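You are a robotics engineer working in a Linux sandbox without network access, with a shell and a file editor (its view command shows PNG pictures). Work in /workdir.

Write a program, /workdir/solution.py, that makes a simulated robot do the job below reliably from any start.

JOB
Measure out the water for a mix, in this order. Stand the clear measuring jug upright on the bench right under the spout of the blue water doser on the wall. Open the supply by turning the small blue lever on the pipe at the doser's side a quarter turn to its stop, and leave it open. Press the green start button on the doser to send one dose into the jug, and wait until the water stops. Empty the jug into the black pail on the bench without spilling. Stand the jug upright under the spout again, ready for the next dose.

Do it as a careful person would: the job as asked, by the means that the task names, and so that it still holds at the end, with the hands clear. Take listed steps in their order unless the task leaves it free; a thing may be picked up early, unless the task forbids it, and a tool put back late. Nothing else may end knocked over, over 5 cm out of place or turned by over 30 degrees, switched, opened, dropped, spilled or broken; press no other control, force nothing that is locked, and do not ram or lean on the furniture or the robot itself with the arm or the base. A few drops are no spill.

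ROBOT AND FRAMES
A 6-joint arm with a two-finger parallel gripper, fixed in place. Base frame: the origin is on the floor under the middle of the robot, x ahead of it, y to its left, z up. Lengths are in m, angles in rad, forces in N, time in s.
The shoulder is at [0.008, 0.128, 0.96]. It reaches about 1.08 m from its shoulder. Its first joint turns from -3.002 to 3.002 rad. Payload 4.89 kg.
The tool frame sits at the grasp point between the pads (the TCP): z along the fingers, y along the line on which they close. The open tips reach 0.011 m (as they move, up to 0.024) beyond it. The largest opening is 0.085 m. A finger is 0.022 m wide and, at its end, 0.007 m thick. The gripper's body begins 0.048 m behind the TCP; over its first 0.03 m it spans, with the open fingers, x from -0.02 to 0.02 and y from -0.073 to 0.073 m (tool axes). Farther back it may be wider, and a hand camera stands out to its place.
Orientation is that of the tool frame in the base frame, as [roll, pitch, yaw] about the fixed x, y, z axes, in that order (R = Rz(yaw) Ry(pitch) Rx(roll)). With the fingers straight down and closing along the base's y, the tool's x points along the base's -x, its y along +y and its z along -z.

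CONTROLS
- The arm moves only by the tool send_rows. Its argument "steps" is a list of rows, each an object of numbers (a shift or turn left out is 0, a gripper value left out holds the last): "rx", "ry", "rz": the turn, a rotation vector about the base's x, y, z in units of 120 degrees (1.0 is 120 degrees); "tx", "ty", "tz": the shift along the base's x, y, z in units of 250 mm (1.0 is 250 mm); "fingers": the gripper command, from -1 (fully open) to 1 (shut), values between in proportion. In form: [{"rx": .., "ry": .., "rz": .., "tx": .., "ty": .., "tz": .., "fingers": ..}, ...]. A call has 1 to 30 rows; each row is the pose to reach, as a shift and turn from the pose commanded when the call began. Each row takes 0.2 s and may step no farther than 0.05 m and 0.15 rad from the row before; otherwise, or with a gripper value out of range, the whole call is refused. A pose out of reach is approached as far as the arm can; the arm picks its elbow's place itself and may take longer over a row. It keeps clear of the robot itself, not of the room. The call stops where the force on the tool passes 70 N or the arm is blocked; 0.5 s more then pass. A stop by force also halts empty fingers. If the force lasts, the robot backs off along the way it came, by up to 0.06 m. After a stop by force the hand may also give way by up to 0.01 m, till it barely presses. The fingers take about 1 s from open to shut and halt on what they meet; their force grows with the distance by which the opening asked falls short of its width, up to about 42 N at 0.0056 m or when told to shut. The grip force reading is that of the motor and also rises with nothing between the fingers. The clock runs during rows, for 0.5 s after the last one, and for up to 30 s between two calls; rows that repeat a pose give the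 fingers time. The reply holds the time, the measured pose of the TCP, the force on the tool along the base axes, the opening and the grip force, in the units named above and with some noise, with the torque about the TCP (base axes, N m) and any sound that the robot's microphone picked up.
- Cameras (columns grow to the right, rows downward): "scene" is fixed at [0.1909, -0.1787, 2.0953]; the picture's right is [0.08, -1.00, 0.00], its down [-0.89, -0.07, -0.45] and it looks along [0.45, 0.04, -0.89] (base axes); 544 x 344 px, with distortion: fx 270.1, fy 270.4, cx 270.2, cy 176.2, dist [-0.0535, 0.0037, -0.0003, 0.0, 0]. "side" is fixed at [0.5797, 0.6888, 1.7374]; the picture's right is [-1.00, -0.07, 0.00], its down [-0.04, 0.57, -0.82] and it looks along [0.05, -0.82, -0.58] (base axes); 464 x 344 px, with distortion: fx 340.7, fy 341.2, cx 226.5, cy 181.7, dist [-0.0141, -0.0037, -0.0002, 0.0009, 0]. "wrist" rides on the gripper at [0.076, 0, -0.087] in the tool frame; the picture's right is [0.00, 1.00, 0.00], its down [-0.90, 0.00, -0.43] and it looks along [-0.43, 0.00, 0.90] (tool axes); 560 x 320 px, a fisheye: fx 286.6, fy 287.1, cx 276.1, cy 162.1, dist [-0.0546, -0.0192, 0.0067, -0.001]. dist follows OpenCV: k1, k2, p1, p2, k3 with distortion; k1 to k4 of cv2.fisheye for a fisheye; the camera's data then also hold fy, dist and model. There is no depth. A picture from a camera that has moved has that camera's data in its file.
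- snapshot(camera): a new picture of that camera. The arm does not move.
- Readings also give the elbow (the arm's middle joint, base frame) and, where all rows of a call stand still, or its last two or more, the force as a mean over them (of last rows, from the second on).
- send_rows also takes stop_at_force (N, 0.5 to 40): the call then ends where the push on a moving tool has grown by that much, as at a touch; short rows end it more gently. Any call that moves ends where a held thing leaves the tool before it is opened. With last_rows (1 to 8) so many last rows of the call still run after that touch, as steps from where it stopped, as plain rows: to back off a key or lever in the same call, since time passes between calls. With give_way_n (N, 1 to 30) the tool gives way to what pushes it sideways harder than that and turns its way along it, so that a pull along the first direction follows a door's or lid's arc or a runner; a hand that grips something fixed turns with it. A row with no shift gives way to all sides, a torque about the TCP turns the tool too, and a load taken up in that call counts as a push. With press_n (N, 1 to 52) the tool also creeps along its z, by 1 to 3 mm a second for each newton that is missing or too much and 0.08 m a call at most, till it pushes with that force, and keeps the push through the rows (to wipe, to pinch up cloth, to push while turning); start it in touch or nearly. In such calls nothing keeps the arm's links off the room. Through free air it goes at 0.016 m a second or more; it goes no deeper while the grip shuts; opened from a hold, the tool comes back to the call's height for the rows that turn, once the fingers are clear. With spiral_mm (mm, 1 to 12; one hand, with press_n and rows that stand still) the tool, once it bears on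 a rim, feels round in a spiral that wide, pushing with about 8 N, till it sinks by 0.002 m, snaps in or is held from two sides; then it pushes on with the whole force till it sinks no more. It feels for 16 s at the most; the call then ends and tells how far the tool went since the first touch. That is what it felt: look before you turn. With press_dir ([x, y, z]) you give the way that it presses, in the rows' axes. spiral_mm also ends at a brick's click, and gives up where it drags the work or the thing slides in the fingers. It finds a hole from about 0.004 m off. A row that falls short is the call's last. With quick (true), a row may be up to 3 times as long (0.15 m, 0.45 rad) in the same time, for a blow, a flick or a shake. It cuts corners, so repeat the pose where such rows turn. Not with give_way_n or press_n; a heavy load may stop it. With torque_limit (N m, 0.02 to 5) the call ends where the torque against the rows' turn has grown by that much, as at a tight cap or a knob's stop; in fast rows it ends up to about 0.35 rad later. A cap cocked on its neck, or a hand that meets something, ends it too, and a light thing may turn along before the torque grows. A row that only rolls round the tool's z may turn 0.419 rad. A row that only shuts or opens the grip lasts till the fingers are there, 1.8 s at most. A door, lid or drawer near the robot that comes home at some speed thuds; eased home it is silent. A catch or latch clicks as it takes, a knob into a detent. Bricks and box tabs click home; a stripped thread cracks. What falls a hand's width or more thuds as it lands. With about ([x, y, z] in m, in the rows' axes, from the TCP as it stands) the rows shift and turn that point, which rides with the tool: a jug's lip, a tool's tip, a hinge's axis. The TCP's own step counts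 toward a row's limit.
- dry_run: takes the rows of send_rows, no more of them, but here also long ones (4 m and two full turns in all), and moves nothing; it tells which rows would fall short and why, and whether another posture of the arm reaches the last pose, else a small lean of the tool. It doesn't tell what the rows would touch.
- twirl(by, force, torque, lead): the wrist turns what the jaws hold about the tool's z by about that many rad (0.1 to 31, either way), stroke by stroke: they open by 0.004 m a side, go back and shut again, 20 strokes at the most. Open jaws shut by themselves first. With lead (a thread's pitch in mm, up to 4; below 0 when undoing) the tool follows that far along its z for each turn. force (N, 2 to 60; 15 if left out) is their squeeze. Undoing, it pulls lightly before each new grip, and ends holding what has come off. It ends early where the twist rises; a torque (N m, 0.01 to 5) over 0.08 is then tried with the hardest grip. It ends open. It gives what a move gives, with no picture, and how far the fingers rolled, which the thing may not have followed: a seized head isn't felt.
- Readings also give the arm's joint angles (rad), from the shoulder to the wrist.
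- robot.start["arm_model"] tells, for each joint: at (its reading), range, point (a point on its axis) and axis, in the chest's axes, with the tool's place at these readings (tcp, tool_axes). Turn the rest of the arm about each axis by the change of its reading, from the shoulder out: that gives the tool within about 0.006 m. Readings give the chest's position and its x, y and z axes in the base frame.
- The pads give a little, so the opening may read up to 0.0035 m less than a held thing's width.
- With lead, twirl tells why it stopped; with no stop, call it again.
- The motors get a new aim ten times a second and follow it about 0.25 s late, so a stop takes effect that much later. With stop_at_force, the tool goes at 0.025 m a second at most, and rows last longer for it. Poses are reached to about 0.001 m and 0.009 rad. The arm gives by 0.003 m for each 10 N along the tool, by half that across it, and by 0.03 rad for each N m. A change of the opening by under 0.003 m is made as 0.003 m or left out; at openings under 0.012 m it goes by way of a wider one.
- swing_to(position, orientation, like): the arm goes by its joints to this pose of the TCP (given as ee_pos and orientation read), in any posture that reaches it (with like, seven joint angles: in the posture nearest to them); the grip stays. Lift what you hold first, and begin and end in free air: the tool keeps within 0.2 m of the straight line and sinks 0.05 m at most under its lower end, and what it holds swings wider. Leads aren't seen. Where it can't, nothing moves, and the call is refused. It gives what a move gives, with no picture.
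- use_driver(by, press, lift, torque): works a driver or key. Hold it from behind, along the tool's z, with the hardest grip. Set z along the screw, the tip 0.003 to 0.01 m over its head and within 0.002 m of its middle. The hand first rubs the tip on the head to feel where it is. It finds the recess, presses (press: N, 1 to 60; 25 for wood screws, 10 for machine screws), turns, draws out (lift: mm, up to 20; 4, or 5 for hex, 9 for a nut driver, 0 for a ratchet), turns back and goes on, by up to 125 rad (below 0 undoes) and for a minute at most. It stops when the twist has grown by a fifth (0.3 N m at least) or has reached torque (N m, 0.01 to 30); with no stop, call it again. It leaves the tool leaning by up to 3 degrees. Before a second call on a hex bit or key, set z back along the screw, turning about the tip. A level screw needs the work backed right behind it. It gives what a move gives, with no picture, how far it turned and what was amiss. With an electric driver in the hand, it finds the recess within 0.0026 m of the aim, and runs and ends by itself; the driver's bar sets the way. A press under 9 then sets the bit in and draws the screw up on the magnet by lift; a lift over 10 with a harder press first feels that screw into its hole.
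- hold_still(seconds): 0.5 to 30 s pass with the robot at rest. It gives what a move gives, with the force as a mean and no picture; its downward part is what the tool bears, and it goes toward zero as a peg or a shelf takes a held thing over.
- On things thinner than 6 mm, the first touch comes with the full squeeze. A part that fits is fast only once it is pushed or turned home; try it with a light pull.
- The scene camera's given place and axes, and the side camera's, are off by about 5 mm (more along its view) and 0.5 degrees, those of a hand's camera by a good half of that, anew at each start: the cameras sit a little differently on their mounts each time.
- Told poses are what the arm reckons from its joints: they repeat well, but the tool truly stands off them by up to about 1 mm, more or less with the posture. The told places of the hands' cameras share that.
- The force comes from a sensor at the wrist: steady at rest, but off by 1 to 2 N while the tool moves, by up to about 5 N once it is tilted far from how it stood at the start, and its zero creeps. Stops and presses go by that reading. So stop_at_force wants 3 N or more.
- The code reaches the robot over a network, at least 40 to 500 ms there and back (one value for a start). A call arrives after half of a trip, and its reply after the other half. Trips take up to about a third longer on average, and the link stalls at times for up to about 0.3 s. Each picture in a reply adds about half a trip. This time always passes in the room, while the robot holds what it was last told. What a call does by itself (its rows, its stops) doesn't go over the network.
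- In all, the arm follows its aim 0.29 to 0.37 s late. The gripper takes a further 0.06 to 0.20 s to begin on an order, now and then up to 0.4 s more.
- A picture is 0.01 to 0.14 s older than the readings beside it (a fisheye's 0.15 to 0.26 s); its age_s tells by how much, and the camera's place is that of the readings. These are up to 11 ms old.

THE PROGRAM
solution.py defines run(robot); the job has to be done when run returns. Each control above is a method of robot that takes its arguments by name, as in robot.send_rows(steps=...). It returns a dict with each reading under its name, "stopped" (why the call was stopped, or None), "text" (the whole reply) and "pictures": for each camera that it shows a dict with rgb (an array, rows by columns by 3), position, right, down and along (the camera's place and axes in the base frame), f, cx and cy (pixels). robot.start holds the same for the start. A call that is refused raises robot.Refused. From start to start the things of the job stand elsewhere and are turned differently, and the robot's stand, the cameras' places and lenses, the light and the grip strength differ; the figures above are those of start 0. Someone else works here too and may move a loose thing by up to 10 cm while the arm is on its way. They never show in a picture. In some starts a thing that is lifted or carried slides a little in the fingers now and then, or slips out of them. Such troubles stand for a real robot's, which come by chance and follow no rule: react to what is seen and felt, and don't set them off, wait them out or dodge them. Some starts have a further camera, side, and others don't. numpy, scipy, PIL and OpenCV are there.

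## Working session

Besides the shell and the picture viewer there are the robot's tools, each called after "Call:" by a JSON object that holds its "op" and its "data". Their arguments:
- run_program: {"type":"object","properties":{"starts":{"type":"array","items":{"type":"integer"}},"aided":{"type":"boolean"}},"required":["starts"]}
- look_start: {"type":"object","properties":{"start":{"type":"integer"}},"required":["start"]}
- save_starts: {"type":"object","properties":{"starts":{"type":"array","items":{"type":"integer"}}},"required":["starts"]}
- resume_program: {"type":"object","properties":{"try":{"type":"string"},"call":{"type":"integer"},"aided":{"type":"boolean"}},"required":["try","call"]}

Start 0 reads:
time: 0.0
ee_pos: [0.3025, 0.2425, 1.3763]
orientation: [-3.142, 0.0, 3.14]
wrist_force: [0.0, 0.0, 0.0]
moment: [0.0, 0.0, 0.0]
finger_gap: 0.0852
grip_force: 0.1
joint angles: [0.384, -0.216, 0.0, 1.119, 0.901, 1.571, 0.386]
elbow: [-0.027, -0.028, 1.375]
chest position: [0.0001, 0.0001, 0.96]
chest axes: [[1.0, 0.0, 0.0], [0.0, 1.0, 0.0], [0.0, 0.0, 1.0]]
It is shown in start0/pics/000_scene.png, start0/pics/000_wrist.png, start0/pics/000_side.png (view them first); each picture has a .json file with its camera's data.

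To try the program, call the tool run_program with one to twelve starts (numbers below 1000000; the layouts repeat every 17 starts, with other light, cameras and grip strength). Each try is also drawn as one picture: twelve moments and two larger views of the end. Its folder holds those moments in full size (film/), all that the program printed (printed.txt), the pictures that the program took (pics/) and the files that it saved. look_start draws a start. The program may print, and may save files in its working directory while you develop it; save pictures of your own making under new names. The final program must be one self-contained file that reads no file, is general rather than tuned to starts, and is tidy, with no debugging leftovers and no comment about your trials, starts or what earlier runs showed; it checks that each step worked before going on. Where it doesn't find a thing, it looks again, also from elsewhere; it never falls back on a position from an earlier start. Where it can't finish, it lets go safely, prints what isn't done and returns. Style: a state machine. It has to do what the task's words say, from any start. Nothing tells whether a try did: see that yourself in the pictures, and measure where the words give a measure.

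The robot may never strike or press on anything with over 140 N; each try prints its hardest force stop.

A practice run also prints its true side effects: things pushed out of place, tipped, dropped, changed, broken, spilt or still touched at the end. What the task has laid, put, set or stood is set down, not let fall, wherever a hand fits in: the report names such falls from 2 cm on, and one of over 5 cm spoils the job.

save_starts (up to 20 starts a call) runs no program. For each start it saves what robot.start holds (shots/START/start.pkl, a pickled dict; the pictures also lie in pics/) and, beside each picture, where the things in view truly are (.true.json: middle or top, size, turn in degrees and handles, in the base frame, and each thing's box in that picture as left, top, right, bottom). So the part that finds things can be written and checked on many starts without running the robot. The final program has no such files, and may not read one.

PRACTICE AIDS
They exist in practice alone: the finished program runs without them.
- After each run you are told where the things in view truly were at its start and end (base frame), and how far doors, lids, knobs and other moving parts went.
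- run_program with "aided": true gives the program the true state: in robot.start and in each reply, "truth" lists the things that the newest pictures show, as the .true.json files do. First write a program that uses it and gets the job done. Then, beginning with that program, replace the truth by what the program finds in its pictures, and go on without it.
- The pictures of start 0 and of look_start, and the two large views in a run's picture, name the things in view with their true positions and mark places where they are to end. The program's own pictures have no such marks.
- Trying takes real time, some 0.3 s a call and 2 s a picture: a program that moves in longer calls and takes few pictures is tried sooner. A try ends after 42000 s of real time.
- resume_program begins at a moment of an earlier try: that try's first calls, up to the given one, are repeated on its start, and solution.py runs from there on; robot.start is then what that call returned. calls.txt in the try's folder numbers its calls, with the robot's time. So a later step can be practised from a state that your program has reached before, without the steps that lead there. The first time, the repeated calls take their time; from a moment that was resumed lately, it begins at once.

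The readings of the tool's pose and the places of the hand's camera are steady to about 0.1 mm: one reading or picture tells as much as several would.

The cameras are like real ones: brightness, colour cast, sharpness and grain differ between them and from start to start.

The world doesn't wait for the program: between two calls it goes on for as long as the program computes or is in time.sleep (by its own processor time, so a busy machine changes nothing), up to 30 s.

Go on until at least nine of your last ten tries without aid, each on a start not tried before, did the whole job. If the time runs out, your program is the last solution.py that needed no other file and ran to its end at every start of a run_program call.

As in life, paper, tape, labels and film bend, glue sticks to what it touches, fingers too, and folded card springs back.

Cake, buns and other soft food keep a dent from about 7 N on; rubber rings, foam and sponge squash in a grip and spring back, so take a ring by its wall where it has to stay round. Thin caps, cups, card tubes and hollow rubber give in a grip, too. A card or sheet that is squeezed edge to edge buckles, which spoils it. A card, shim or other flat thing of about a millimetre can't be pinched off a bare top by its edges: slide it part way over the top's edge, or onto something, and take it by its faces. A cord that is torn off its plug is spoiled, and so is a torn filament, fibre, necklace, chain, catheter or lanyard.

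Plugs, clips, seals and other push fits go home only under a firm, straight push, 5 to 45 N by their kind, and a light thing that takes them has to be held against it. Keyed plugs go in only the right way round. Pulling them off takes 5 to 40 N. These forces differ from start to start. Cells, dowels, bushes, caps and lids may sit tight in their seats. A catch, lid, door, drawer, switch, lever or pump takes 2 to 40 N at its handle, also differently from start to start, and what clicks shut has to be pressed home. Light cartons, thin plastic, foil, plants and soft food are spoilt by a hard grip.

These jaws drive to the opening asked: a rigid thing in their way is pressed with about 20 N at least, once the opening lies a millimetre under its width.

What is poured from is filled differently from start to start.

```bash
cd /workdir; ls -laR . | head -50; nproc; free -g; python3 -V; python3 -c "import cv2, numpy, scipy; print(cv2.__version__, numpy.__version__, scipy.__version__)"; cat start0/pics/*.json
```

```text
.:
total 16
drwxr-xr-x  4 agent agent 4096 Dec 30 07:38 .
drwxr-xr-x 22 root  root  4096 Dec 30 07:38 ..
drwxr-xr-x  2 agent agent 4096 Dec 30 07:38 pics
drwxr-xr-x  3 agent agent 4096 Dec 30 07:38 start0

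./pics:
total 8
drwxr-xr-x 2 agent agent 4096 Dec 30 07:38 .
drwxr-xr-x 4 agent agent 4096 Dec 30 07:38 ..

./start0:
total 12
drwxr-xr-x 3 agent agent 4096 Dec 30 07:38 .
drwxr-xr-x 4 agent agent 4096 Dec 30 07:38 ..
drwxr-xr-x 2 agent agent 4096 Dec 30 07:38 pics

./start0/pics:
total 764
drwxr-xr-x 2 agent agent   4096 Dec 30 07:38 .
drwxr-xr-x 3 agent agent   4096 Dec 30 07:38 ..
-rw-r--r-- 1 agent agent    274 Jan  1  1970 000_scene.json
-rw-r--r-- 1 agent agent 264659 Jan  1  1970 000_scene.png
-rw-r--r-- 1 agent agent    278 Jan  1  1970 000_side.json
-rw-r--r-- 1 agent agent 250280 Jan  1  1970 000_side.png
-rw-r--r-- 1 agent agent    272 Jan  1  1970 000_wrist.json
-rw-r--r-- 1 agent agent 239351 Jan  1  1970 000_wrist.png
2
               total        used        free      shared  buff/cache   available
Mem:               3           0           3           0           0           3
Swap:              0           0           0
Python 3.13.15
4.12.0 2.3.5 1.16.1
{"position": [0.1909, -0.1787, 2.0953], "right": [0.0808, -0.9967, 0.0], "down": [-0.8888, -0.072, -0.4526], "along": [0.4511, 0.0366, -0.8917], "f": 270.1, "cx": 270.2, "cy": 176.2, "fy": 270.4, "dist": [-0.0535, 0.0037, -0.0003, 0.0, 0], "model": "radial", "age_s": 0.042}{"position": [0.5797, 0.6888, 1.7374], "right": [-0.9978, -0.0667, 0.0], "down": [-0.0384, 0.5748, -0.8174], "along": [0.0545, -0.8156, -0.576], "f": 340.7, "cx": 226.5, "cy": 181.7, "fy": 341.2, "dist": [-0.0141, -0.0037, -0.0002, 0.0009, 0], "model": "radial", "age_s": 0.102}{"position": [0.2268, 0.2412, 1.4631], "right": [0.0024, 1.0, -0.0014], "down": [0.9033, -0.0016, 0.4291], "along": [0.4291, -0.0023, -0.9033], "f": 286.6, "cx": 276.1, "cy": 162.1, "fy": 287.1, "dist": [-0.0546, -0.0192, 0.0067, -0.001], "model": "fisheye", "age_s":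 0.2}
```

View /workdir/start0/pics/000_scene.png

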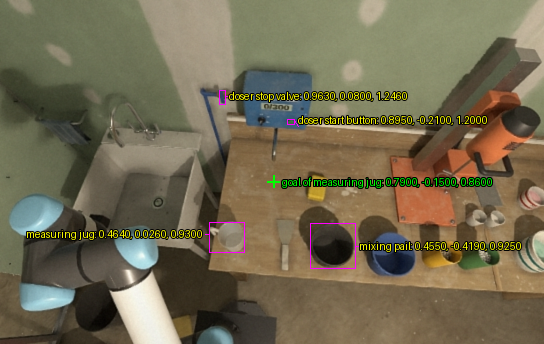

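View /workdir/start0/pics/000_wrist.png

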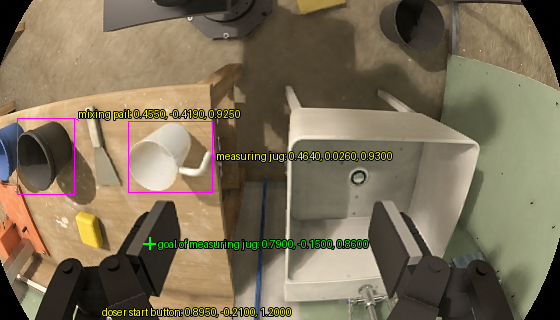

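View /workdir/start0/pics/000_side.png

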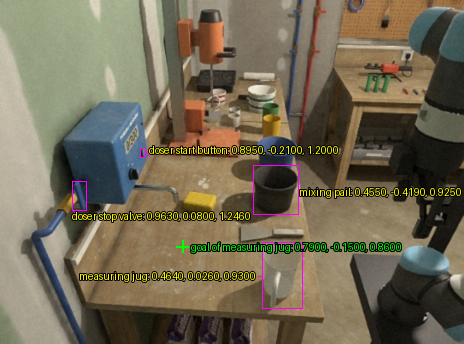

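Call:
{"op": "save_starts", "data": {"starts": [0,1,2,3,4,5,6,7,8,9,10,11,12,13,14,15,16]}}

```text
shots/0: start.pkl, pics/000_scene.true.json, pics/000_wrist.true.json, pics/000_side.true.json
shots/1: start.pkl, pics/000_scene.true.json, pics/000_wrist.true.json, pics/000_side.true.json
shots/2: start.pkl, pics/000_scene.true.json, pics/000_wrist.true.json, pics/000_side.true.json
shots/3: start.pkl, pics/000_scene.true.json, pics/000_wrist.true.json, pics/000_side.true.json
shots/4: start.pkl, pics/000_scene.true.json, pics/000_wrist.true.json, pics/000_side.true.json
shots/5: start.pkl, pics/000_scene.true.json, pics/000_wrist.true.json, pics/000_side.true.json
shots/6: start.pkl, pics/000_scene.true.json, pics/000_wrist.true.json, pics/000_side.true.json
shots/7: start.pkl, pics/000_scene.true.json, pics/000_wrist.true.json, pics/000_side.true.json
shots/8: start.pkl, pics/000_scene.true.json, pics/000_wrist.true.json, pics/000_side.true.json
shots/9: start.pkl, pics/000_scene.true.json, pics/000_wrist.true.json, pics/000_side.true.json
shots/10: start.pkl, pics/000_scene.true.json, pics/000_wrist.true.json, pics/000_side.true.json
shots/11: start.pkl, pics/000_scene.true.json, pics/000_wrist.true.json, pics/000_side.true.json
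shots/12: start.pkl, pics/000_scene.true.json, pics/000_wrist.true.json, pics/000_side.true.json
shots/13: start.pkl, pics/000_scene.true.json, pics/000_wrist.true.json, pics/000_side.true.json
shots/14: start.pkl, pics/000_scene.true.json, pics/000_wrist.true.json, pics/000_side.true.json
shots/15: start.pkl, pics/000_scene.true.json, pics/000_wrist.true.json, pics/000_side.true.json
shots/16: start.pkl, pics/000_scene.true.json, pics/000_wrist.true.json, pics/000_side.true.json
```

```bash
cd /workdir; ls shots/0 shots/0/pics; cat shots/0/pics/*.true.json; python3 -c "
import pickle
s=pickle.load(open('shots/0/start.pkl','rb'))
for k,v in s.items():
    if k=='pictures':
        for c,p in v.items():
            print(c,{a:(b if a!='rgb' else b.shape) for a,b in p.items()})
    else: print(k,repr(v))
"
```

```text
shots/0:
pics
start.pkl

shots/0/pics:
000_scene.json
000_scene.png
000_scene.true.json
000_side.json
000_side.png
000_side.true.json
000_wrist.json
000_wrist.png
000_wrist.true.json
{"time_s": 0.0, "things": [{"name": "measuring jug", "centre": [0.464, 0.026, 0.93], "size": [0.163, 0.107, 0.14], "yaw": 76.0, "tilt": 0, "foot_top_z": [0.86, 1.0], "handles": [[0.482, 0.095, 0.94]], "box": [209, 222, 244, 252]}, {"name": "doser stand", "top": [0.79, -0.15, 0.86], "size": [0.18, 0.18], "yaw": -90.0}, {"name": "doser stop valve", "centre": [0.963, 0.08, 1.246], "handles": [[0.961, 0.08, 1.266]], "moves": "turns", "axis": [-1.0, 0.0, 0.0], "pivot": [0.985, 0.08, 1.22], "now": 0.0, "shut_open": [0.0, 90.0], "box": [219, 90, 225, 104]}, {"name": "doser start button", "centre": [0.895, -0.21, 1.2], "handles": [[0.891, -0.21, 1.2]], "moves": "slides", "axis": [1.0, 0.0, 0.0], "now": -0.0, "shut_open": [0.0, 0.004], "box": [287, 119, 294, 124]}, {"name": "mixing pail",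 "centre": [0.455, -0.419, 0.925], "size": [0.17, 0.17, 0.13], "yaw": -84.0, "tilt": 0, "foot_top_z": [0.86, 0.99], "box": [310, 223, 355, 268]}]}{"time_s": 0.0, "things": [{"name": "measuring jug", "centre": [0.464, 0.026, 0.93], "size": [0.163, 0.107, 0.14], "yaw": 76.0, "tilt": 0, "foot_top_z": [0.86, 1.0], "handles": [[0.482, 0.095, 0.94]], "box": [262, 242, 302, 308]}, {"name": "doser stand", "top": [0.79, -0.15, 0.86], "size": [0.18, 0.18], "yaw": -90.0}, {"name": "doser stop valve", "centre": [0.963, 0.08, 1.246], "handles": [[0.961, 0.08, 1.266]], "moves": "turns", "axis": [-1.0, 0.0, 0.0], "pivot": [0.985, 0.08, 1.22], "now": 0.0, "shut_open": [0.0, 90.0], "box": [72, 181, 86, 210]}, {"name": "doser start button", "centre": [0.895, -0.21, 1.2], "handles": [[0.891, -0.21, 1.2]], "moves": "slides", "axis": [1.0, 0.0, 0.0], "now": -0.0, "shut_open": [0.0, 0.004], "box": [140, 148, 145, 157]}, {"name": "mixing pail", "centre": [0.455, -0.419, 0.925], "size": [0.17, 0.17, 0.13], "yaw": -84.0, "tilt": 0, "foot_top_z": [0.86, 0.99], "box": [253, 165, 298, 214]}]}{"time_s": 0.0, "things": [{"name": "measuring jug", "centre": [0.464, 0.026, 0.93], "size": [0.163, 0.107, 0.14], "yaw": 76.0, "tilt": 0, "foot_top_z": [0.86, 1.0], "handles": [[0.482, 0.095, 0.94]], "box": [128, 121, 212, 192]}, {"name": "doser stand", "top": [0.79, -0.15, 0.86], "size": [0.18, 0.18], "yaw": -90.0}, {"name": "doser stop valve", "centre": [0.963, 0.08, 1.246], "handles": [[0.961, 0.08, 1.266]], "moves": "turns", "axis": [-1.0, 0.0, 0.0], "pivot": [0.985, 0.08, 1.22], "now": 0.0, "shut_open": [0.0, 90.0]}, {"name": "doser start button", "centre": [0.895, -0.21, 1.2], "handles": [[0.891, -0.21, 1.2]], "moves": "slides", "axis": [1.0, 0.0, 0.0], "now": -0.0, "shut_open": [0.0, 0.004], "box": [102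, 336, 116, 349]}, {"name": "mixing pail", "centre": [0.455, -0.419, 0.925], "size": [0.17, 0.17, 0.13], "yaw": -84.0, "tilt": 0, "foot_top_z": [0.86, 0.99], "box": [17, 118, 74, 194]}]}stopped None
text 'time: 0.0\nee_pos: [0.3025, 0.2425, 1.3763]\norientation: [-3.142, 0.0, 3.14]\nwrist_force: [0.0, 0.0, 0.0]\nmoment: [0.0, 0.0, 0.0]\nfinger_gap: 0.0852\ngrip_force: 0.1\njoint angles: [0.384, -0.216, 0.0, 1.119, 0.901, 1.571, 0.386]\nelbow: [-0.027, -0.028, 1.375]\nchest position: [0.0001, 0.0001, 0.96]\nchest axes: [[1.0, 0.0, 0.0], [0.0, 1.0, 0.0], [0.0, 0.0, 1.0]]'
time 0.0
ee_pos [0.3025, 0.2425, 1.3763]
orientation [-3.142, 0.0, 3.14]
wrist_force [0.0, 0.0, 0.0]
moment [0.0, 0.0, 0.0]
finger_gap 0.0852
grip_force 0.1
joint angles [0.384, -0.216, 0.0, 1.119, 0.901, 1.571, 0.386]
elbow [-0.027, -0.028, 1.375]
chest position [0.0001, 0.0001, 0.96]
chest axes [[1.0, 0.0, 0.0], [0.0, 1.0, 0.0], [0.0, 0.0, 1.0]]
scene {'position': array([ 0.1909, -0.1787,  2.0953]), 'right': array([ 0.0808, -0.9967,  0.    ]), 'down': array([-0.8888, -0.072 , -0.4526]), 'along': array([ 0.4511,  0.0366, -0.8917]), 'f': 270.1, 'cx': 270.2, 'cy': 176.2, 'fy': 270.4, 'dist': array([-0.0535,  0.0037, -0.0003,  0.    ,  0.    ]), 'model': 'radial', 'age_s': 0.042, 'rgb': (344, 544, 3)}
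wrist {'position': array([0.2268, 0.2412, 1.4631]), 'right': array([ 0.0024,  1.    , -0.0014]), 'down': array([ 0.9033, -0.0016,  0.4291]), 'along': array([ 0.4291, -0.0023, -0.9033]), 'f': 286.6, 'cx': 276.1, 'cy': 162.1, 'fy': 287.1, 'dist': array([-0.0546, -0.0192,  0.0067, -0.001 ]), 'model': 'fisheye', 'age_s': 0.2, 'rgb': (320, 560, 3)}
side {'position': array([0.5797, 0.6888, 1.7374]), 'right': array([-0.9978, -0.0667,  0.    ]), 'down': array([-0.0384,  0.5748, -0.8174]), 'along': array([ 0.0545, -0.8156, -0.576 ]), 'f': 340.7, 'cx': 226.5, 'cy': 181.7, 'fy': 341.2, 'dist': array([-0.0141, -0.0037, -0.0002,  0.0009,  0.    ]), 'model': 'radial', 'age_s': 0.102, 'rgb': (344, 464, 3)}
arm_model {'at': [0.38415, -0.21694, 0.0, 1.11806, 0.90059, 1.57132, 0.38519], 'range': [[-2.96706, 2.96706], [-1.65806, 1.95477], [0.0, 0.0], [0.03491, 2.86234], [-1.15192, 4.76475], [-2.96706, 2.96706], [-3.05433, 3.05433]], 'point': [[0.06, 0.0, 0.0], [0.0083, 0.1279, 0.0], [0.0083, 0.1279, 0.0], [-0.0274, -0.0278, 0.415], [0.2576, 0.0874, 0.6583], [0.21, 0.2052, 0.6583], [0.3026, 0.2426, 0.5583]], 'axis': [[0.0, 0.0, 1.0], [-0.3748, 0.9271, 0.0], [0.0, 0.0, 0.0], [-0.3748, 0.9271, 0.0], [0.3748, -0.9271, 0.0], [-0.9271, -0.3748, 0.0007], [-0.0004, -0.0008, -1.0]], 'slides': [False, False, False, False, False, False, False], 'tcp': [0.3026, 0.2424, 0.4162], 'tool_axes': [[-1.0, 0.001, 0.0004], [0.001, 1.0, -0.0008], [-0.0004, -0.0008, -1.0]]}
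```

```bash
cd /workdir; cat > /tmp/t.py <<'E'
import pickle,json,glob
import numpy as np
for i in range(17):
    s=pickle.load(open(f'shots/{i}/start.pkl','rb'))
    print('---',i,s['ee_pos'],s['orientation'],s['chest position'],s['arm_model']['point'][1],s['joint angles'])
    for c,p in s['pictures'].items():
        print('  ',c,p['rgb'].shape,p['position'],p['along'],p['f'],p['model'])
    T={}
    for f in glob.glob(f'shots/{i}/pics/*.true.json'):
        for t in json.load(open(f))['things']: 
            t.pop('box',None); T[t['name']]=t
    for n,t in T.items():
        print('    ',n,{k:v for k,v in t.items() if k not in('name','moves','tilt')})
E
python3 /tmp/t.py
```

```text
--- 0 [0.3025, 0.2425, 1.3763] [-3.142, 0.0, 3.14] [0.0001, 0.0001, 0.96] [0.0083, 0.1279, 0.0] [0.384, -0.216, 0.0, 1.119, 0.901, 1.571, 0.386]
   scene (344, 544, 3) [ 0.1909 -0.1787  2.0953] [ 0.4511  0.0366 -0.8917] 270.1 radial
   wrist (320, 560, 3) [0.2268 0.2412 1.4631] [ 0.4291 -0.0023 -0.9033] 286.6 fisheye
   side (344, 464, 3) [0.5797 0.6888 1.7374] [ 0.0545 -0.8156 -0.576 ] 340.7 radial
     measuring jug {'centre': [0.464, 0.026, 0.93], 'size': [0.163, 0.107, 0.14], 'yaw': 76.0, 'foot_top_z': [0.86, 1.0], 'handles': [[0.482, 0.095, 0.94]]}
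     doser stand {'top': [0.79, -0.15, 0.86], 'size': [0.18, 0.18], 'yaw': -90.0}
     doser stop valve {'centre': [0.963, 0.08, 1.246], 'handles': [[0.961, 0.08, 1.266]], 'axis': [-1.0, 0.0, 0.0], 'pivot': [0.985, 0.08, 1.22], 'now': 0.0, 'shut_open': [0.0, 90.0]}
     doser start button {'centre': [0.895, -0.21, 1.2], 'handles': [[0.891, -0.21, 1.2]], 'axis': [1.0, 0.0, 0.0], 'now': -0.0, 'shut_open': [0.0, 0.004]}
     mixing pail {'centre': [0.455, -0.419, 0.925], 'size': [0.17, 0.17, 0.13], 'yaw': -84.0, 'foot_top_z': [0.86, 0.99]}
--- 1 [0.2488, -0.2976, 1.3761] [3.142, 0.0, 3.141] [-0.0, -0.0001, 0.96] [0.1959, 0.0241, 0.0] [-1.396, -0.195, 0.0, 1.103, 0.908, 1.571, -1.396]
   scene (344, 544, 3) [ 0.7936 -0.3413  2.1488] [-0.216   0.2316 -0.9485] 378.1 radial
   wrist (320, 560, 3) [ 0.1739 -0.2968  1.463 ] [ 4.300e-01 -5.000e-04 -9.028e-01] 286.6 fisheye
   side (344, 464, 3) [0.7125 0.5309 1.854 ] [-0.0606 -0.7422 -0.6674] 450.9 radial
     measuring jug {'centre': [0.37, -0.052, 0.93], 'size': [0.163, 0.107, 0.14], 'yaw': -72.0, 'foot_top_z': [0.86, 1.0], 'handles': [[0.392, -0.12, 0.94]]}
     doser stand {'top': [0.74, -0.2, 0.86], 'size': [0.18, 0.18], 'yaw': -90.0}
     doser stop valve {'centre': [0.913, 0.03, 1.246], 'handles': [[0.911, 0.03, 1.266]], 'axis': [-1.0, 0.0, 0.0], 'pivot': [0.935, 0.03, 1.22], 'now': 0.0, 'shut_open': [0.0, 90.0]}
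     doser start button {'centre': [0.845, -0.26, 1.2], 'handles': [[0.841, -0.26, 1.2]], 'axis': [1.0, 0.0, 0.0], 'now': -0.0, 'shut_open': [0.0, 0.004]}
     mixing pail {'centre': [0.417, -0.443, 0.925], 'size': [0.17, 0.17, 0.13], 'yaw': -3.0, 'foot_top_z': [0.86, 0.99]}
--- 2 [0.3457, -0.1759, 1.3983] [-3.14, 0.0, 3.142] [0.0001, 0.0, 0.9599] [0.1732, 0.0789, 0.0] [-0.962, -0.197, 0.0, 1.03, 0.834, 1.571, -0.962]
   scene (344, 544, 3) [ 0.7028 -0.3623  2.1425] [-0.0409  0.2108 -0.9767] 340.3 radial
   wrist (320, 560, 3) [ 0.2688 -0.1767  1.485 ] [ 0.4302 -0.0022 -0.9027] 286.6 fisheye
   side (344, 464, 3) [0.7468 0.5304 1.7975] [-0.0434 -0.7791 -0.6254] 419.3 radial
     measuring jug {'centre': [0.706, -0.095, 0.93], 'size': [0.163, 0.107, 0.14], 'yaw': 165.0, 'foot_top_z': [0.86, 1.0], 'handles': [[0.637, -0.077, 0.94]]}
     doser stand {'top': [0.79, -0.2, 0.86], 'size': [0.18, 0.18], 'yaw': -90.0}
     doser stop valve {'centre': [0.963, 0.03, 1.246], 'handles': [[0.961, 0.03, 1.266]], 'axis': [-1.0, 0.0, 0.0], 'pivot': [0.985, 0.03, 1.22], 'now': 0.0, 'shut_open': [0.0, 90.0]}
     doser start button {'centre': [0.895, -0.26, 1.2], 'handles': [[0.891, -0.26, 1.2]], 'axis': [1.0, 0.0, 0.0], 'now': -0.0, 'shut_open': [0.0, 0.004]}
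     mixing pail {'centre': [0.558, -0.463, 0.925], 'size': [0.17, 0.17, 0.13], 'yaw': -88.0, 'foot_top_z': [0.86, 0.99]}
--- 3 [0.3939, 0.1845, 1.3765] [3.14, 0.0, 3.136] [0.0, 0.0001, 0.96] [0.04, 0.1365, 0.0] [0.145, -0.131, 0.0, 1.051, 0.922, 1.569, 0.152]
   scene (344, 544, 3) [ 0.6655 -0.3042  2.12  ] [-0.0686  0.248  -0.9663] 329.8 radial
   wrist (320, 560, 3) [0.3187 0.1854 1.4632] [ 0.4303 -0.0019 -0.9027] 286.6 fisheye
   side (344, 464, 3) [0.8175 0.5274 1.8183] [-0.2423 -0.7258 -0.6438] 400.8 radial
     measuring jug {'centre': [0.454, -0.019, 0.93], 'size': [0.163, 0.107, 0.14], 'yaw': -178.0, 'foot_top_z': [0.86, 1.0], 'handles': [[0.382, -0.021, 0.94]]}
     doser stand {'top': [0.74, -0.2, 0.86], 'size': [0.18, 0.18], 'yaw': -90.0}
     doser stop valve {'centre': [0.913, 0.03, 1.246], 'handles': [[0.911, 0.03, 1.266]], 'axis': [-1.0, 0.0, 0.0], 'pivot': [0.935, 0.03, 1.22], 'now': 0.0, 'shut_open': [0.0, 90.0]}
     doser start button {'centre': [0.845, -0.26, 1.2], 'handles': [[0.841, -0.26, 1.2]], 'axis': [1.0, 0.0, 0.0], 'now': -0.0, 'shut_open': [0.0, 0.004]}
     mixing pail {'centre': [0.508, -0.376, 0.925], 'size': [0.17, 0.17, 0.13], 'yaw': -2.0, 'foot_top_z': [0.86, 0.99]}
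--- 4 [0.2854, -0.2633, 1.3763] [3.141, 0.0, 3.14] [0.0001, -0.0, 0.9599] [0.1914, 0.0422, 0.0] [-1.26, -0.209, 0.0, 1.114, 0.904, 1.571, -1.258]
   scene (344, 544, 3) [ 0.4896 -0.4088  2.1744] [ 0.0182  0.2396 -0.9707] 319.5 radial
   wrist (320, 560, 3) [ 0.21   -0.2629  1.4628] [ 0.4301 -0.0018 -0.9028] 286.6 fisheye
   side (344, 464, 3) [0.6926 0.3788 1.9648] [-0.1046 -0.6119 -0.784 ] 420.4 radial
     measuring jug {'centre': [0.578, -0.154, 0.93], 'size': [0.163, 0.107, 0.14], 'yaw': -1.0, 'foot_top_z': [0.86, 1.0], 'handles': [[0.65, -0.155, 0.94]]}
     doser stand {'top': [0.69, -0.2, 0.86], 'size': [0.18, 0.18], 'yaw': -90.0}
     doser stop valve {'centre': [0.863, 0.03, 1.246], 'handles': [[0.861, 0.03, 1.266]], 'axis': [-1.0, 0.0, 0.0], 'pivot': [0.885, 0.03, 1.22], 'now': 0.0, 'shut_open': [0.0, 90.0]}
     doser start button {'centre': [0.795, -0.26, 1.2], 'handles': [[0.791, -0.26, 1.2]], 'axis': [1.0, 0.0, 0.0], 'now': -0.0, 'shut_open': [0.0, 0.004]}
     mixing pail {'centre': [0.362, -0.464, 0.925], 'size': [0.17, 0.17, 0.13], 'yaw': 48.0, 'foot_top_z': [0.86, 0.99]}
--- 5 [0.3569, 0.1535, 1.4106] [-3.14, 0.0, -3.141] [-0.0, 0.0, 0.9598] [0.0509, 0.1377, 0.0] [0.066, -0.175, 0.0, 0.97, 0.796, 1.573, 0.065]
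   scene (344, 544, 3) [ 0.4083 -0.2808  2.1856] [ 0.1237  0.1861 -0.9747] 267.8 radial
   wrist (320, 560, 3) [0.2819 0.1542 1.4974] [ 0.4295 -0.     -0.9031] 286.6 fisheye
   side (344, 464, 3) [-0.0137 -1.1031  2.0695] [ 0.3852  0.6752 -0.6291] 426.0 radial
     measuring jug {'centre': [0.423, -0.133, 0.93], 'size': [0.163, 0.107, 0.14], 'yaw': 55.0, 'foot_top_z': [0.86, 1.0], 'handles': [[0.464, -0.075, 0.94]]}
     doser stand {'top': [0.74, -0.2, 0.86], 'size': [0.18, 0.18], 'yaw': -90.0}
     doser stop valve {'centre': [0.913, 0.03, 1.246], 'handles': [[0.911, 0.03, 1.266]], 'axis': [-1.0, 0.0, 0.0], 'pivot': [0.935, 0.03, 1.22], 'now': 0.0, 'shut_open': [0.0, 90.0]}
     doser start button {'centre': [0.845, -0.26, 1.2], 'handles': [[0.841, -0.26, 1.2]], 'axis': [1.0, 0.0, 0.0], 'now': -0.0, 'shut_open': [0.0, 0.004]}
     mixing pail {'centre': [0.526, -0.514, 0.925], 'size': [0.17, 0.17, 0.13], 'yaw': -107.0, 'foot_top_z': [0.86, 0.99]}
--- 6 [0.3849, 0.0513, 1.3756] [3.141, -0.002, 3.142] [0.0, 0.0001, 0.9601] [0.096, 0.1332, 0.0] [-0.264, -0.248, 0.0, 1.141, 0.89, 1.571, -0.264]
   scene (344, 544, 3) [ 0.5968 -0.0151  2.1506] [-0.0814 -0.0298 -0.9962] 252.1 radial
   wrist (320, 560, 3) [0.3075 0.0519 1.4626] [ 0.427  -0.0021 -0.9042] 286.6 fisheye
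   side (344, 464, 3) [ 0.1594 -0.6074  1.9629] [ 0.3358  0.5689 -0.7508] 321.9 radial
     measuring jug {'centre': [0.398, 0.015, 0.93], 'size': [0.163, 0.107, 0.14], 'yaw': 95.0, 'foot_top_z': [0.86, 1.0], 'handles': [[0.391, 0.087, 0.94]]}
     doser stand {'top': [0.69, -0.15, 0.86], 'size': [0.18, 0.18], 'yaw': -90.0}
     doser stop valve {'centre': [0.863, 0.08, 1.246], 'handles': [[0.861, 0.08, 1.266]], 'axis': [-1.0, 0.0, 0.0], 'pivot': [0.885, 0.08, 1.22], 'now': 0.0, 'shut_open': [0.0, 90.0]}
     doser start button {'centre': [0.795, -0.21, 1.2], 'handles': [[0.791, -0.21, 1.2]], 'axis': [1.0, 0.0, 0.0], 'now': -0.0, 'shut_open': [0.0, 0.004]}
     mixing pail {'centre': [0.422, -0.323, 0.925], 'size': [0.17, 0.17, 0.13], 'yaw': 171.0, 'foot_top_z': [0.86, 0.99]}
--- 7 [0.2913, -0.2557, 1.3763] [3.141, 0.0, -3.142] [0.0001, 0.0001, 0.96] [0.1903, 0.0455, 0.0] [-1.236, -0.213, 0.0, 1.115, 0.902, 1.571, -1.236]
   scene (344, 544, 3) [ 0.6576 -0.3081  2.1451] [-0.0479  0.184  -0.9818] 379.8 radial
   wrist (320, 560, 3) [ 0.2149 -0.2544  1.4631] [ 0.4306 -0.0015 -0.9025] 286.6 fisheye
   side (344, 464, 3) [0.5671 0.5658 1.8001] [ 0.0906 -0.7581 -0.6458] 390.9 radial
     measuring jug {'centre': [0.502, -0.026, 0.93], 'size': [0.163, 0.107, 0.14], 'yaw': 167.0, 'foot_top_z': [0.86, 1.0], 'handles': [[0.432, -0.01, 0.94]]}
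     doser stand {'top': [0.74, -0.2, 0.86], 'size': [0.18, 0.18], 'yaw': -90.0}
     doser stop valve {'centre': [0.913, 0.03, 1.246], 'handles': [[0.911, 0.03, 1.266]], 'axis': [-1.0, 0.0, 0.0], 'pivot': [0.935, 0.03, 1.22], 'now': 0.0, 'shut_open': [0.0, 90.0]}
     doser start button {'centre': [0.845, -0.26, 1.2], 'handles': [[0.841, -0.26, 1.2]], 'axis': [1.0, 0.0, 0.0], 'now': -0.0, 'shut_open': [0.0, 0.004]}
     mixing pail {'centre': [0.466, -0.379, 0.925], 'size': [0.17, 0.17, 0.13], 'yaw': -65.0, 'foot_top_z': [0.86, 0.99]}
--- 8 [0.3748, -0.1031, 1.3762] [-3.138, 0.002, -3.136] [-0.0001, -0.0, 0.96] [0.1522, 0.1027, 0.0] [-0.731, -0.244, 0.0, 1.136, 0.895, 1.573, -0.737]
   scene (344, 544, 3) [0.6226 0.0278 2.1262] [ 0.0724 -0.1944 -0.9783] 389.8 radial
   wrist (320, 560, 3) [ 0.2986 -0.1043  1.4632] [ 4.307e-01  9.000e-04 -9.025e-01] 286.6 fisheye
   side (344, 464, 3) [ 0.0838 -0.5837  1.8869] [ 0.5609  0.4544 -0.692 ] 304.3 radial
     measuring jug {'centre': [0.575, -0.037, 0.93], 'size': [0.163, 0.107, 0.14], 'yaw': 63.0, 'foot_top_z': [0.86, 1.0], 'handles': [[0.607, 0.027, 0.94]]}
     doser stand {'top': [0.79, -0.2, 0.86], 'size': [0.18, 0.18], 'yaw': -90.0}
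     doser stop valve {'centre': [0.963, 0.03, 1.246], 'handles': [[0.961, 0.03, 1.266]], 'axis': [-1.0, 0.0, 0.0], 'pivot': [0.985, 0.03, 1.22], 'now': 0.0, 'shut_open': [0.0, 90.0]}
     doser start button {'centre': [0.895, -0.26, 1.2], 'handles': [[0.891, -0.26, 1.2]], 'axis': [1.0, 0.0, 0.0], 'now': -0.0, 'shut_open': [0.0, 0.004]}
     mixing pail {'centre': [0.549, -0.416, 0.925], 'size': [0.17, 0.17, 0.13], 'yaw': 156.0, 'foot_top_z': [0.86, 0.99]}
--- 9 [0.3872, -0.032, 1.3769] [-3.14, 0.003, 3.14] [0.0001, -0.0001, 0.9601] [0.1282, 0.12, 0.0] [-0.517, -0.251, 0.0, 1.14, 0.894, 1.571, -0.515]
   scene (344, 544, 3) [ 0.6639 -0.2367  2.1949] [-0.0562  0.0988 -0.9935] 355.1 radial
   wrist (320, 560, 3) [ 0.3095 -0.0307  1.4631] [ 0.4329 -0.0036 -0.9014] 286.6 fisheye
   side (344, 464, 3) [0.8011 0.4435 1.9212] [-0.1239 -0.6746 -0.7277] 441.0 radial
     measuring jug {'centre': [0.532, -0.114, 0.93], 'size': [0.163, 0.107, 0.14], 'yaw': 107.0, 'foot_top_z': [0.86, 1.0], 'handles': [[0.511, -0.045, 0.94]]}
     doser stand {'top': [0.79, -0.2, 0.86], 'size': [0.18, 0.18], 'yaw': -90.0}
     doser stop valve {'centre': [0.963, 0.03, 1.246], 'handles': [[0.961, 0.03, 1.266]], 'axis': [-1.0, 0.0, 0.0], 'pivot': [0.985, 0.03, 1.22], 'now': 0.0, 'shut_open': [0.0, 90.0]}
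     doser start button {'centre': [0.895, -0.26, 1.2], 'handles': [[0.891, -0.26, 1.2]], 'axis': [1.0, 0.0, 0.0], 'now': -0.0, 'shut_open': [0.0, 0.004]}
     mixing pail {'centre': [0.426, -0.469, 0.925], 'size': [0.17, 0.17, 0.13], 'yaw': 177.0, 'foot_top_z': [0.86, 0.99]}
--- 10 [0.2903, -0.2574, 1.4248] [-3.138, -0.002, -3.141] [-0.0002, -0.0001, 0.96] [0.1904, 0.0452, 0.0] [-1.237, -0.122, 0.0, 0.88, 0.761, 1.573, -1.237]
   scene (344, 544, 3) [ 0.7568 -0.2898  2.138 ] [-0.0723  0.2079 -0.9755] 355.7 radial
   wrist (320, 560, 3) [ 0.2151 -0.2564  1.5119] [ 0.4292 -0.0048 -0.9032] 286.6 fisheye
   side (344, 464, 3) [0.5637 0.4252 1.9648] [ 0.1338 -0.5791 -0.8042] 353.1 radial
     measuring jug {'centre': [0.689, 0.018, 0.93], 'size': [0.163, 0.107, 0.14], 'yaw': -5.0, 'foot_top_z': [0.86, 1.0], 'handles': [[0.761, 0.012, 0.94]]}
     doser stand {'top': [0.79, -0.15, 0.86], 'size': [0.18, 0.18], 'yaw': -90.0}
     doser stop valve {'centre': [0.963, 0.08, 1.246], 'handles': [[0.961, 0.08, 1.266]], 'axis': [-1.0, 0.0, 0.0], 'pivot': [0.985, 0.08, 1.22], 'now': 0.0, 'shut_open': [0.0, 90.0]}
     doser start button {'centre': [0.895, -0.21, 1.2], 'handles': [[0.891, -0.21, 1.2]], 'axis': [1.0, 0.0, 0.0], 'now': -0.0, 'shut_open': [0.0, 0.004]}
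     mixing pail {'centre': [0.572, -0.364, 0.925], 'size': [0.17, 0.17, 0.13], 'yaw': -93.0, 'foot_top_z': [0.86, 0.99]}
--- 11 [0.2465, -0.2996, 1.4114] [3.141, -0.002, 3.139] [0.0001, 0.0001, 0.9603] [0.1961, 0.0231, 0.0] [-1.403, -0.131, 0.0, 0.934, 0.803, 1.573, -1.401]
   scene (344, 544, 3) [ 0.6171 -0.2776  2.1657] [-0.0159  0.1634 -0.9864] 346.4 radial
   wrist (320, 560, 3) [ 0.1695 -0.3009  1.4985] [ 4.286e-01 -9.000e-04 -9.035e-01] 286.6 fisheye
   side (344, 464, 3) [0.3263 0.6329 1.6913] [ 0.3309 -0.7927 -0.512 ] 371.7 radial
     measuring jug {'centre': [0.669, -0.028, 0.93], 'size': [0.163, 0.107, 0.14], 'yaw': 65.0, 'foot_top_z': [0.86, 1.0], 'handles': [[0.7, 0.037, 0.94]]}
     doser stand {'top': [0.74, -0.15, 0.86], 'size': [0.18, 0.18], 'yaw': -90.0}
     doser stop valve {'centre': [0.913, 0.08, 1.246], 'handles': [[0.911, 0.08, 1.266]], 'axis': [-1.0, 0.0, 0.0], 'pivot': [0.935, 0.08, 1.22], 'now': 0.0, 'shut_open': [0.0, 90.0]}
     doser start button {'centre': [0.845, -0.21, 1.2], 'handles': [[0.841, -0.21, 1.2]], 'axis': [1.0, 0.0, 0.0], 'now': -0.0, 'shut_open': [0.0, 0.004]}
     mixing pail {'centre': [0.481, -0.41, 0.925], 'size': [0.17, 0.17, 0.13], 'yaw': -103.0, 'foot_top_z': [0.86, 0.99]}
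--- 12 [0.3861, -0.0375, 1.3758] [-3.14, -0.001, -3.14] [-0.0, -0.0, 0.9601] [0.1302, 0.1188, 0.0] [-0.534, -0.25, 0.0, 1.141, 0.892, 1.573, -0.536]
   scene (344, 544, 3) [0.4578 0.1495 2.1057] [ 0.1276 -0.242  -0.9618] 376.4 radial
   wrist (320, 560, 3) [ 0.3088 -0.0363  1.4629] [ 0.4288 -0.001  -0.9034] 286.6 fisheye
   side (344, 464, 3) [ 0.3035 -0.6685  1.9792] [ 0.2097  0.5946 -0.7762] 321.2 radial
     measuring jug {'centre': [0.441, 0.023, 0.93], 'size': [0.163, 0.107, 0.14], 'yaw': 131.0, 'foot_top_z': [0.86, 1.0], 'handles': [[0.393, 0.077, 0.94]]}
     doser stand {'top': [0.69, -0.15, 0.86], 'size': [0.18, 0.18], 'yaw': -90.0}
     doser stop valve {'centre': [0.863, 0.08, 1.246], 'handles': [[0.861, 0.08, 1.266]], 'axis': [-1.0, 0.0, 0.0], 'pivot': [0.885, 0.08, 1.22], 'now': 0.0, 'shut_open': [0.0, 90.0]}
     doser start button {'centre': [0.795, -0.21, 1.2], 'handles': [[0.791, -0.21, 1.2]], 'axis': [1.0, 0.0, 0.0], 'now': -0.0, 'shut_open': [0.0, 0.004]}
     mixing pail {'centre': [0.443, -0.35, 0.925], 'size': [0.17, 0.17, 0.13], 'yaw': -125.0, 'foot_top_z': [0.86, 0.99]}
     doser dial {'centre': [0.791, -0.09, 1.2], 'handles': [[0.784, -0.09, 1.2]], 'axis': [1.0, 0.0, 0.0], 'pivot': [0.8, -0.09, 1.2], 'now': 0.0, 'shut_open': [0.0, 120.0]}
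--- 13 [0.3834, -0.0613, 1.3758] [3.141, 0.0, -3.141] [-0.0001, 0.0, 0.96] [0.1386, 0.1134, 0.0] [-0.606, -0.248, 0.0, 1.14, 0.892, 1.571, -0.606]
   scene (344, 544, 3) [ 0.2843 -0.3254  2.1104] [ 0.3796  0.165  -0.9103] 260.3 radial
   wrist (320, 560, 3) [ 0.3057 -0.0615  1.463 ] [ 4.299e-01  6.000e-04 -9.029e-01] 286.6 fisheye
   side (344, 464, 3) [0.7905 0.5881 1.7206] [-0.1149 -0.8118 -0.5725] 411.6 radial
     measuring jug {'centre': [0.585, -0.02, 0.93], 'size': [0.163, 0.107, 0.14], 'yaw': -85.0, 'foot_top_z': [0.86, 1.0], 'handles': [[0.591, -0.092, 0.94]]}
     doser stand {'top': [0.79, -0.2, 0.86], 'size': [0.18, 0.18], 'yaw': -90.0}
     doser stop valve {'centre': [0.963, 0.03, 1.246], 'handles': [[0.961, 0.03, 1.266]], 'axis': [-1.0, 0.0, 0.0], 'pivot': [0.985, 0.03, 1.22], 'now': 0.0, 'shut_open': [0.0, 90.0]}
     doser start button {'centre': [0.895, -0.26, 1.2], 'handles': [[0.891, -0.26, 1.2]], 'axis': [1.0, 0.0, 0.0], 'now': -0.0, 'shut_open': [0.0, 0.004]}
     mixing pail {'centre': [0.519, -0.459, 0.925], 'size': [0.17, 0.17, 0.13], 'yaw': -20.0, 'foot_top_z': [0.86, 0.99]}
--- 14 [0.2757, -0.2723, 1.4022] [-3.138, -0.001, -3.14] [0.0, -0.0, 0.9599] [0.1928, 0.0377, 0.0] [-1.295, -0.162, 0.0, 0.993, 0.833, 1.574, -1.297]
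   scene (344, 544, 3) [ 0.6001 -0.164   2.219 ] [-0.0284 -0.0417 -0.9987] 244.4 radial
   wrist (320, 560, 3) [ 0.1995 -0.2737  1.489 ] [ 4.281e-01 -2.000e-04 -9.038e-01] 286.6 fisheye
   side (344, 464, 3) [0.7511 0.3972 1.9581] [-0.1084 -0.6454 -0.7561] 403.8 radial
     measuring jug {'centre': [0.407, -0.039, 0.93], 'size': [0.163, 0.107, 0.14], 'yaw': -38.0, 'foot_top_z': [0.86, 1.0], 'handles': [[0.463, -0.084, 0.94]]}
     doser stand {'top': [0.74, -0.2, 0.86], 'size': [0.18, 0.18], 'yaw': -90.0}
     doser stop valve {'centre': [0.913, 0.03, 1.246], 'handles': [[0.911, 0.03, 1.266]], 'axis': [-1.0, 0.0, 0.0], 'pivot': [0.935, 0.03, 1.22], 'now': 0.0, 'shut_open': [0.0, 90.0]}
     doser start button {'centre': [0.845, -0.26, 1.2], 'handles': [[0.841, -0.26, 1.2]], 'axis': [1.0, 0.0, 0.0], 'now': -0.0, 'shut_open': [0.0, 0.004]}
     mixing pail {'centre': [0.367, -0.545, 0.925], 'size': [0.17, 0.17, 0.13], 'yaw': 73.0, 'foot_top_z': [0.86, 0.99]}
--- 15 [0.2283, -0.3138, 1.376] [-3.142, 0.0, -3.142] [0.0001, 0.0001, 0.9599] [0.1972, 0.0148, 0.0] [-1.464, -0.188, 0.0, 1.098, 0.909, 1.571, -1.464]
   scene (344, 544, 3) [ 0.7076 -0.0718  2.1543] [-0.1145 -0.0799 -0.9902] 255.5 radial
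   wrist (320, 560, 3) [ 0.1532 -0.313   1.4628] [ 4.297e-01  6.000e-04 -9.030e-01] 286.6 fisheye
   side (344, 464, 3) [ 0.1567 -0.6252  1.9949] [ 0.44    0.4462 -0.7793] 292.1 radial
     measuring jug {'centre': [0.522, -0.084, 0.93], 'size': [0.163, 0.107, 0.14], 'yaw': -155.0, 'foot_top_z': [0.86, 1.0], 'handles': [[0.457, -0.115, 0.94]]}
     doser stand {'top': [0.74, -0.2, 0.86], 'size': [0.18, 0.18], 'yaw': -90.0}
     doser stop valve {'centre': [0.913, 0.03, 1.246], 'handles': [[0.911, 0.03, 1.266]], 'axis': [-1.0, 0.0, 0.0], 'pivot': [0.935, 0.03, 1.22], 'now': 0.0, 'shut_open': [0.0, 90.0]}
     doser start button {'centre': [0.845, -0.26, 1.2], 'handles': [[0.841, -0.26, 1.2]], 'axis': [1.0, 0.0, 0.0], 'now': -0.0, 'shut_open': [0.0, 0.004]}
     mixing pail {'centre': [0.461, -0.487, 0.925], 'size': [0.17, 0.17, 0.13], 'yaw': 175.0, 'foot_top_z': [0.86, 0.99]}
--- 16 [0.3873, -0.0348, 1.4023] [3.14, -0.002, 3.14] [0.0, -0.0001, 0.9601] [0.1293, 0.1193, 0.0] [-0.525, -0.202, 0.0, 1.021, 0.817, 1.571, -0.524]
   scene (344, 544, 3) [ 0.327  -0.4393  2.1218] [ 0.2399  0.2947 -0.925 ] 269.6 radial
   wrist (320, 560, 3) [ 0.3122 -0.0342  1.4891] [ 4.287e-01 -6.000e-04 -9.034e-01] 286.6 fisheye
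   side (344, 464, 3) [0.7726 0.4594 1.8407] [-0.1766 -0.7176 -0.6738] 442.0 radial
     measuring jug {'centre': [0.556, -0.072, 0.93], 'size': [0.163, 0.107, 0.14], 'yaw': -147.0, 'foot_top_z': [0.86, 1.0], 'handles': [[0.496, -0.111, 0.94]]}
     doser stand {'top': [0.69, -0.2, 0.86], 'size': [0.18, 0.18], 'yaw': -90.0}
     doser stop valve {'centre': [0.863, 0.03, 1.246], 'handles': [[0.861, 0.03, 1.266]], 'axis': [-1.0, 0.0, 0.0], 'pivot': [0.885, 0.03, 1.22], 'now': 0.0, 'shut_open': [0.0, 90.0]}
     doser start button {'centre': [0.795, -0.26, 1.2], 'handles': [[0.791, -0.26, 1.2]], 'axis': [1.0, 0.0, 0.0], 'now': -0.0, 'shut_open': [0.0, 0.004]}
     mixing pail {'centre': [0.452, -0.48, 0.925], 'size': [0.17, 0.17, 0.13], 'yaw': 23.0, 'foot_top_z': [0.86, 0.99]}
```

```bash
cd /workdir; mkdir -p v; cat > /tmp/m.py <<'E'
import pickle,cv2,numpy as np
for cam in ['scene','side','wrist']:
    ims=[]
    for i in range(17):
        s=pickle.load(open(f'shots/{i}/start.pkl','rb'))
        im=s['pictures'][cam]['rgb'][...,::-1].copy()
        cv2.putText(im,str(i),(5,20),0,0.7,(0,255,255),2)
        ims.append(im)
    ims.append(np.zeros_like(ims[0]))
    for k in range(2):
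        cv2.imwrite(f'v/{cam}{k}.png',np.vstack([np.hstack(ims[k*9+r*3:k*9+r*3+3]) for r in range(3)]))
E
python3 /tmp/m.py
```

```text
(no output)
```

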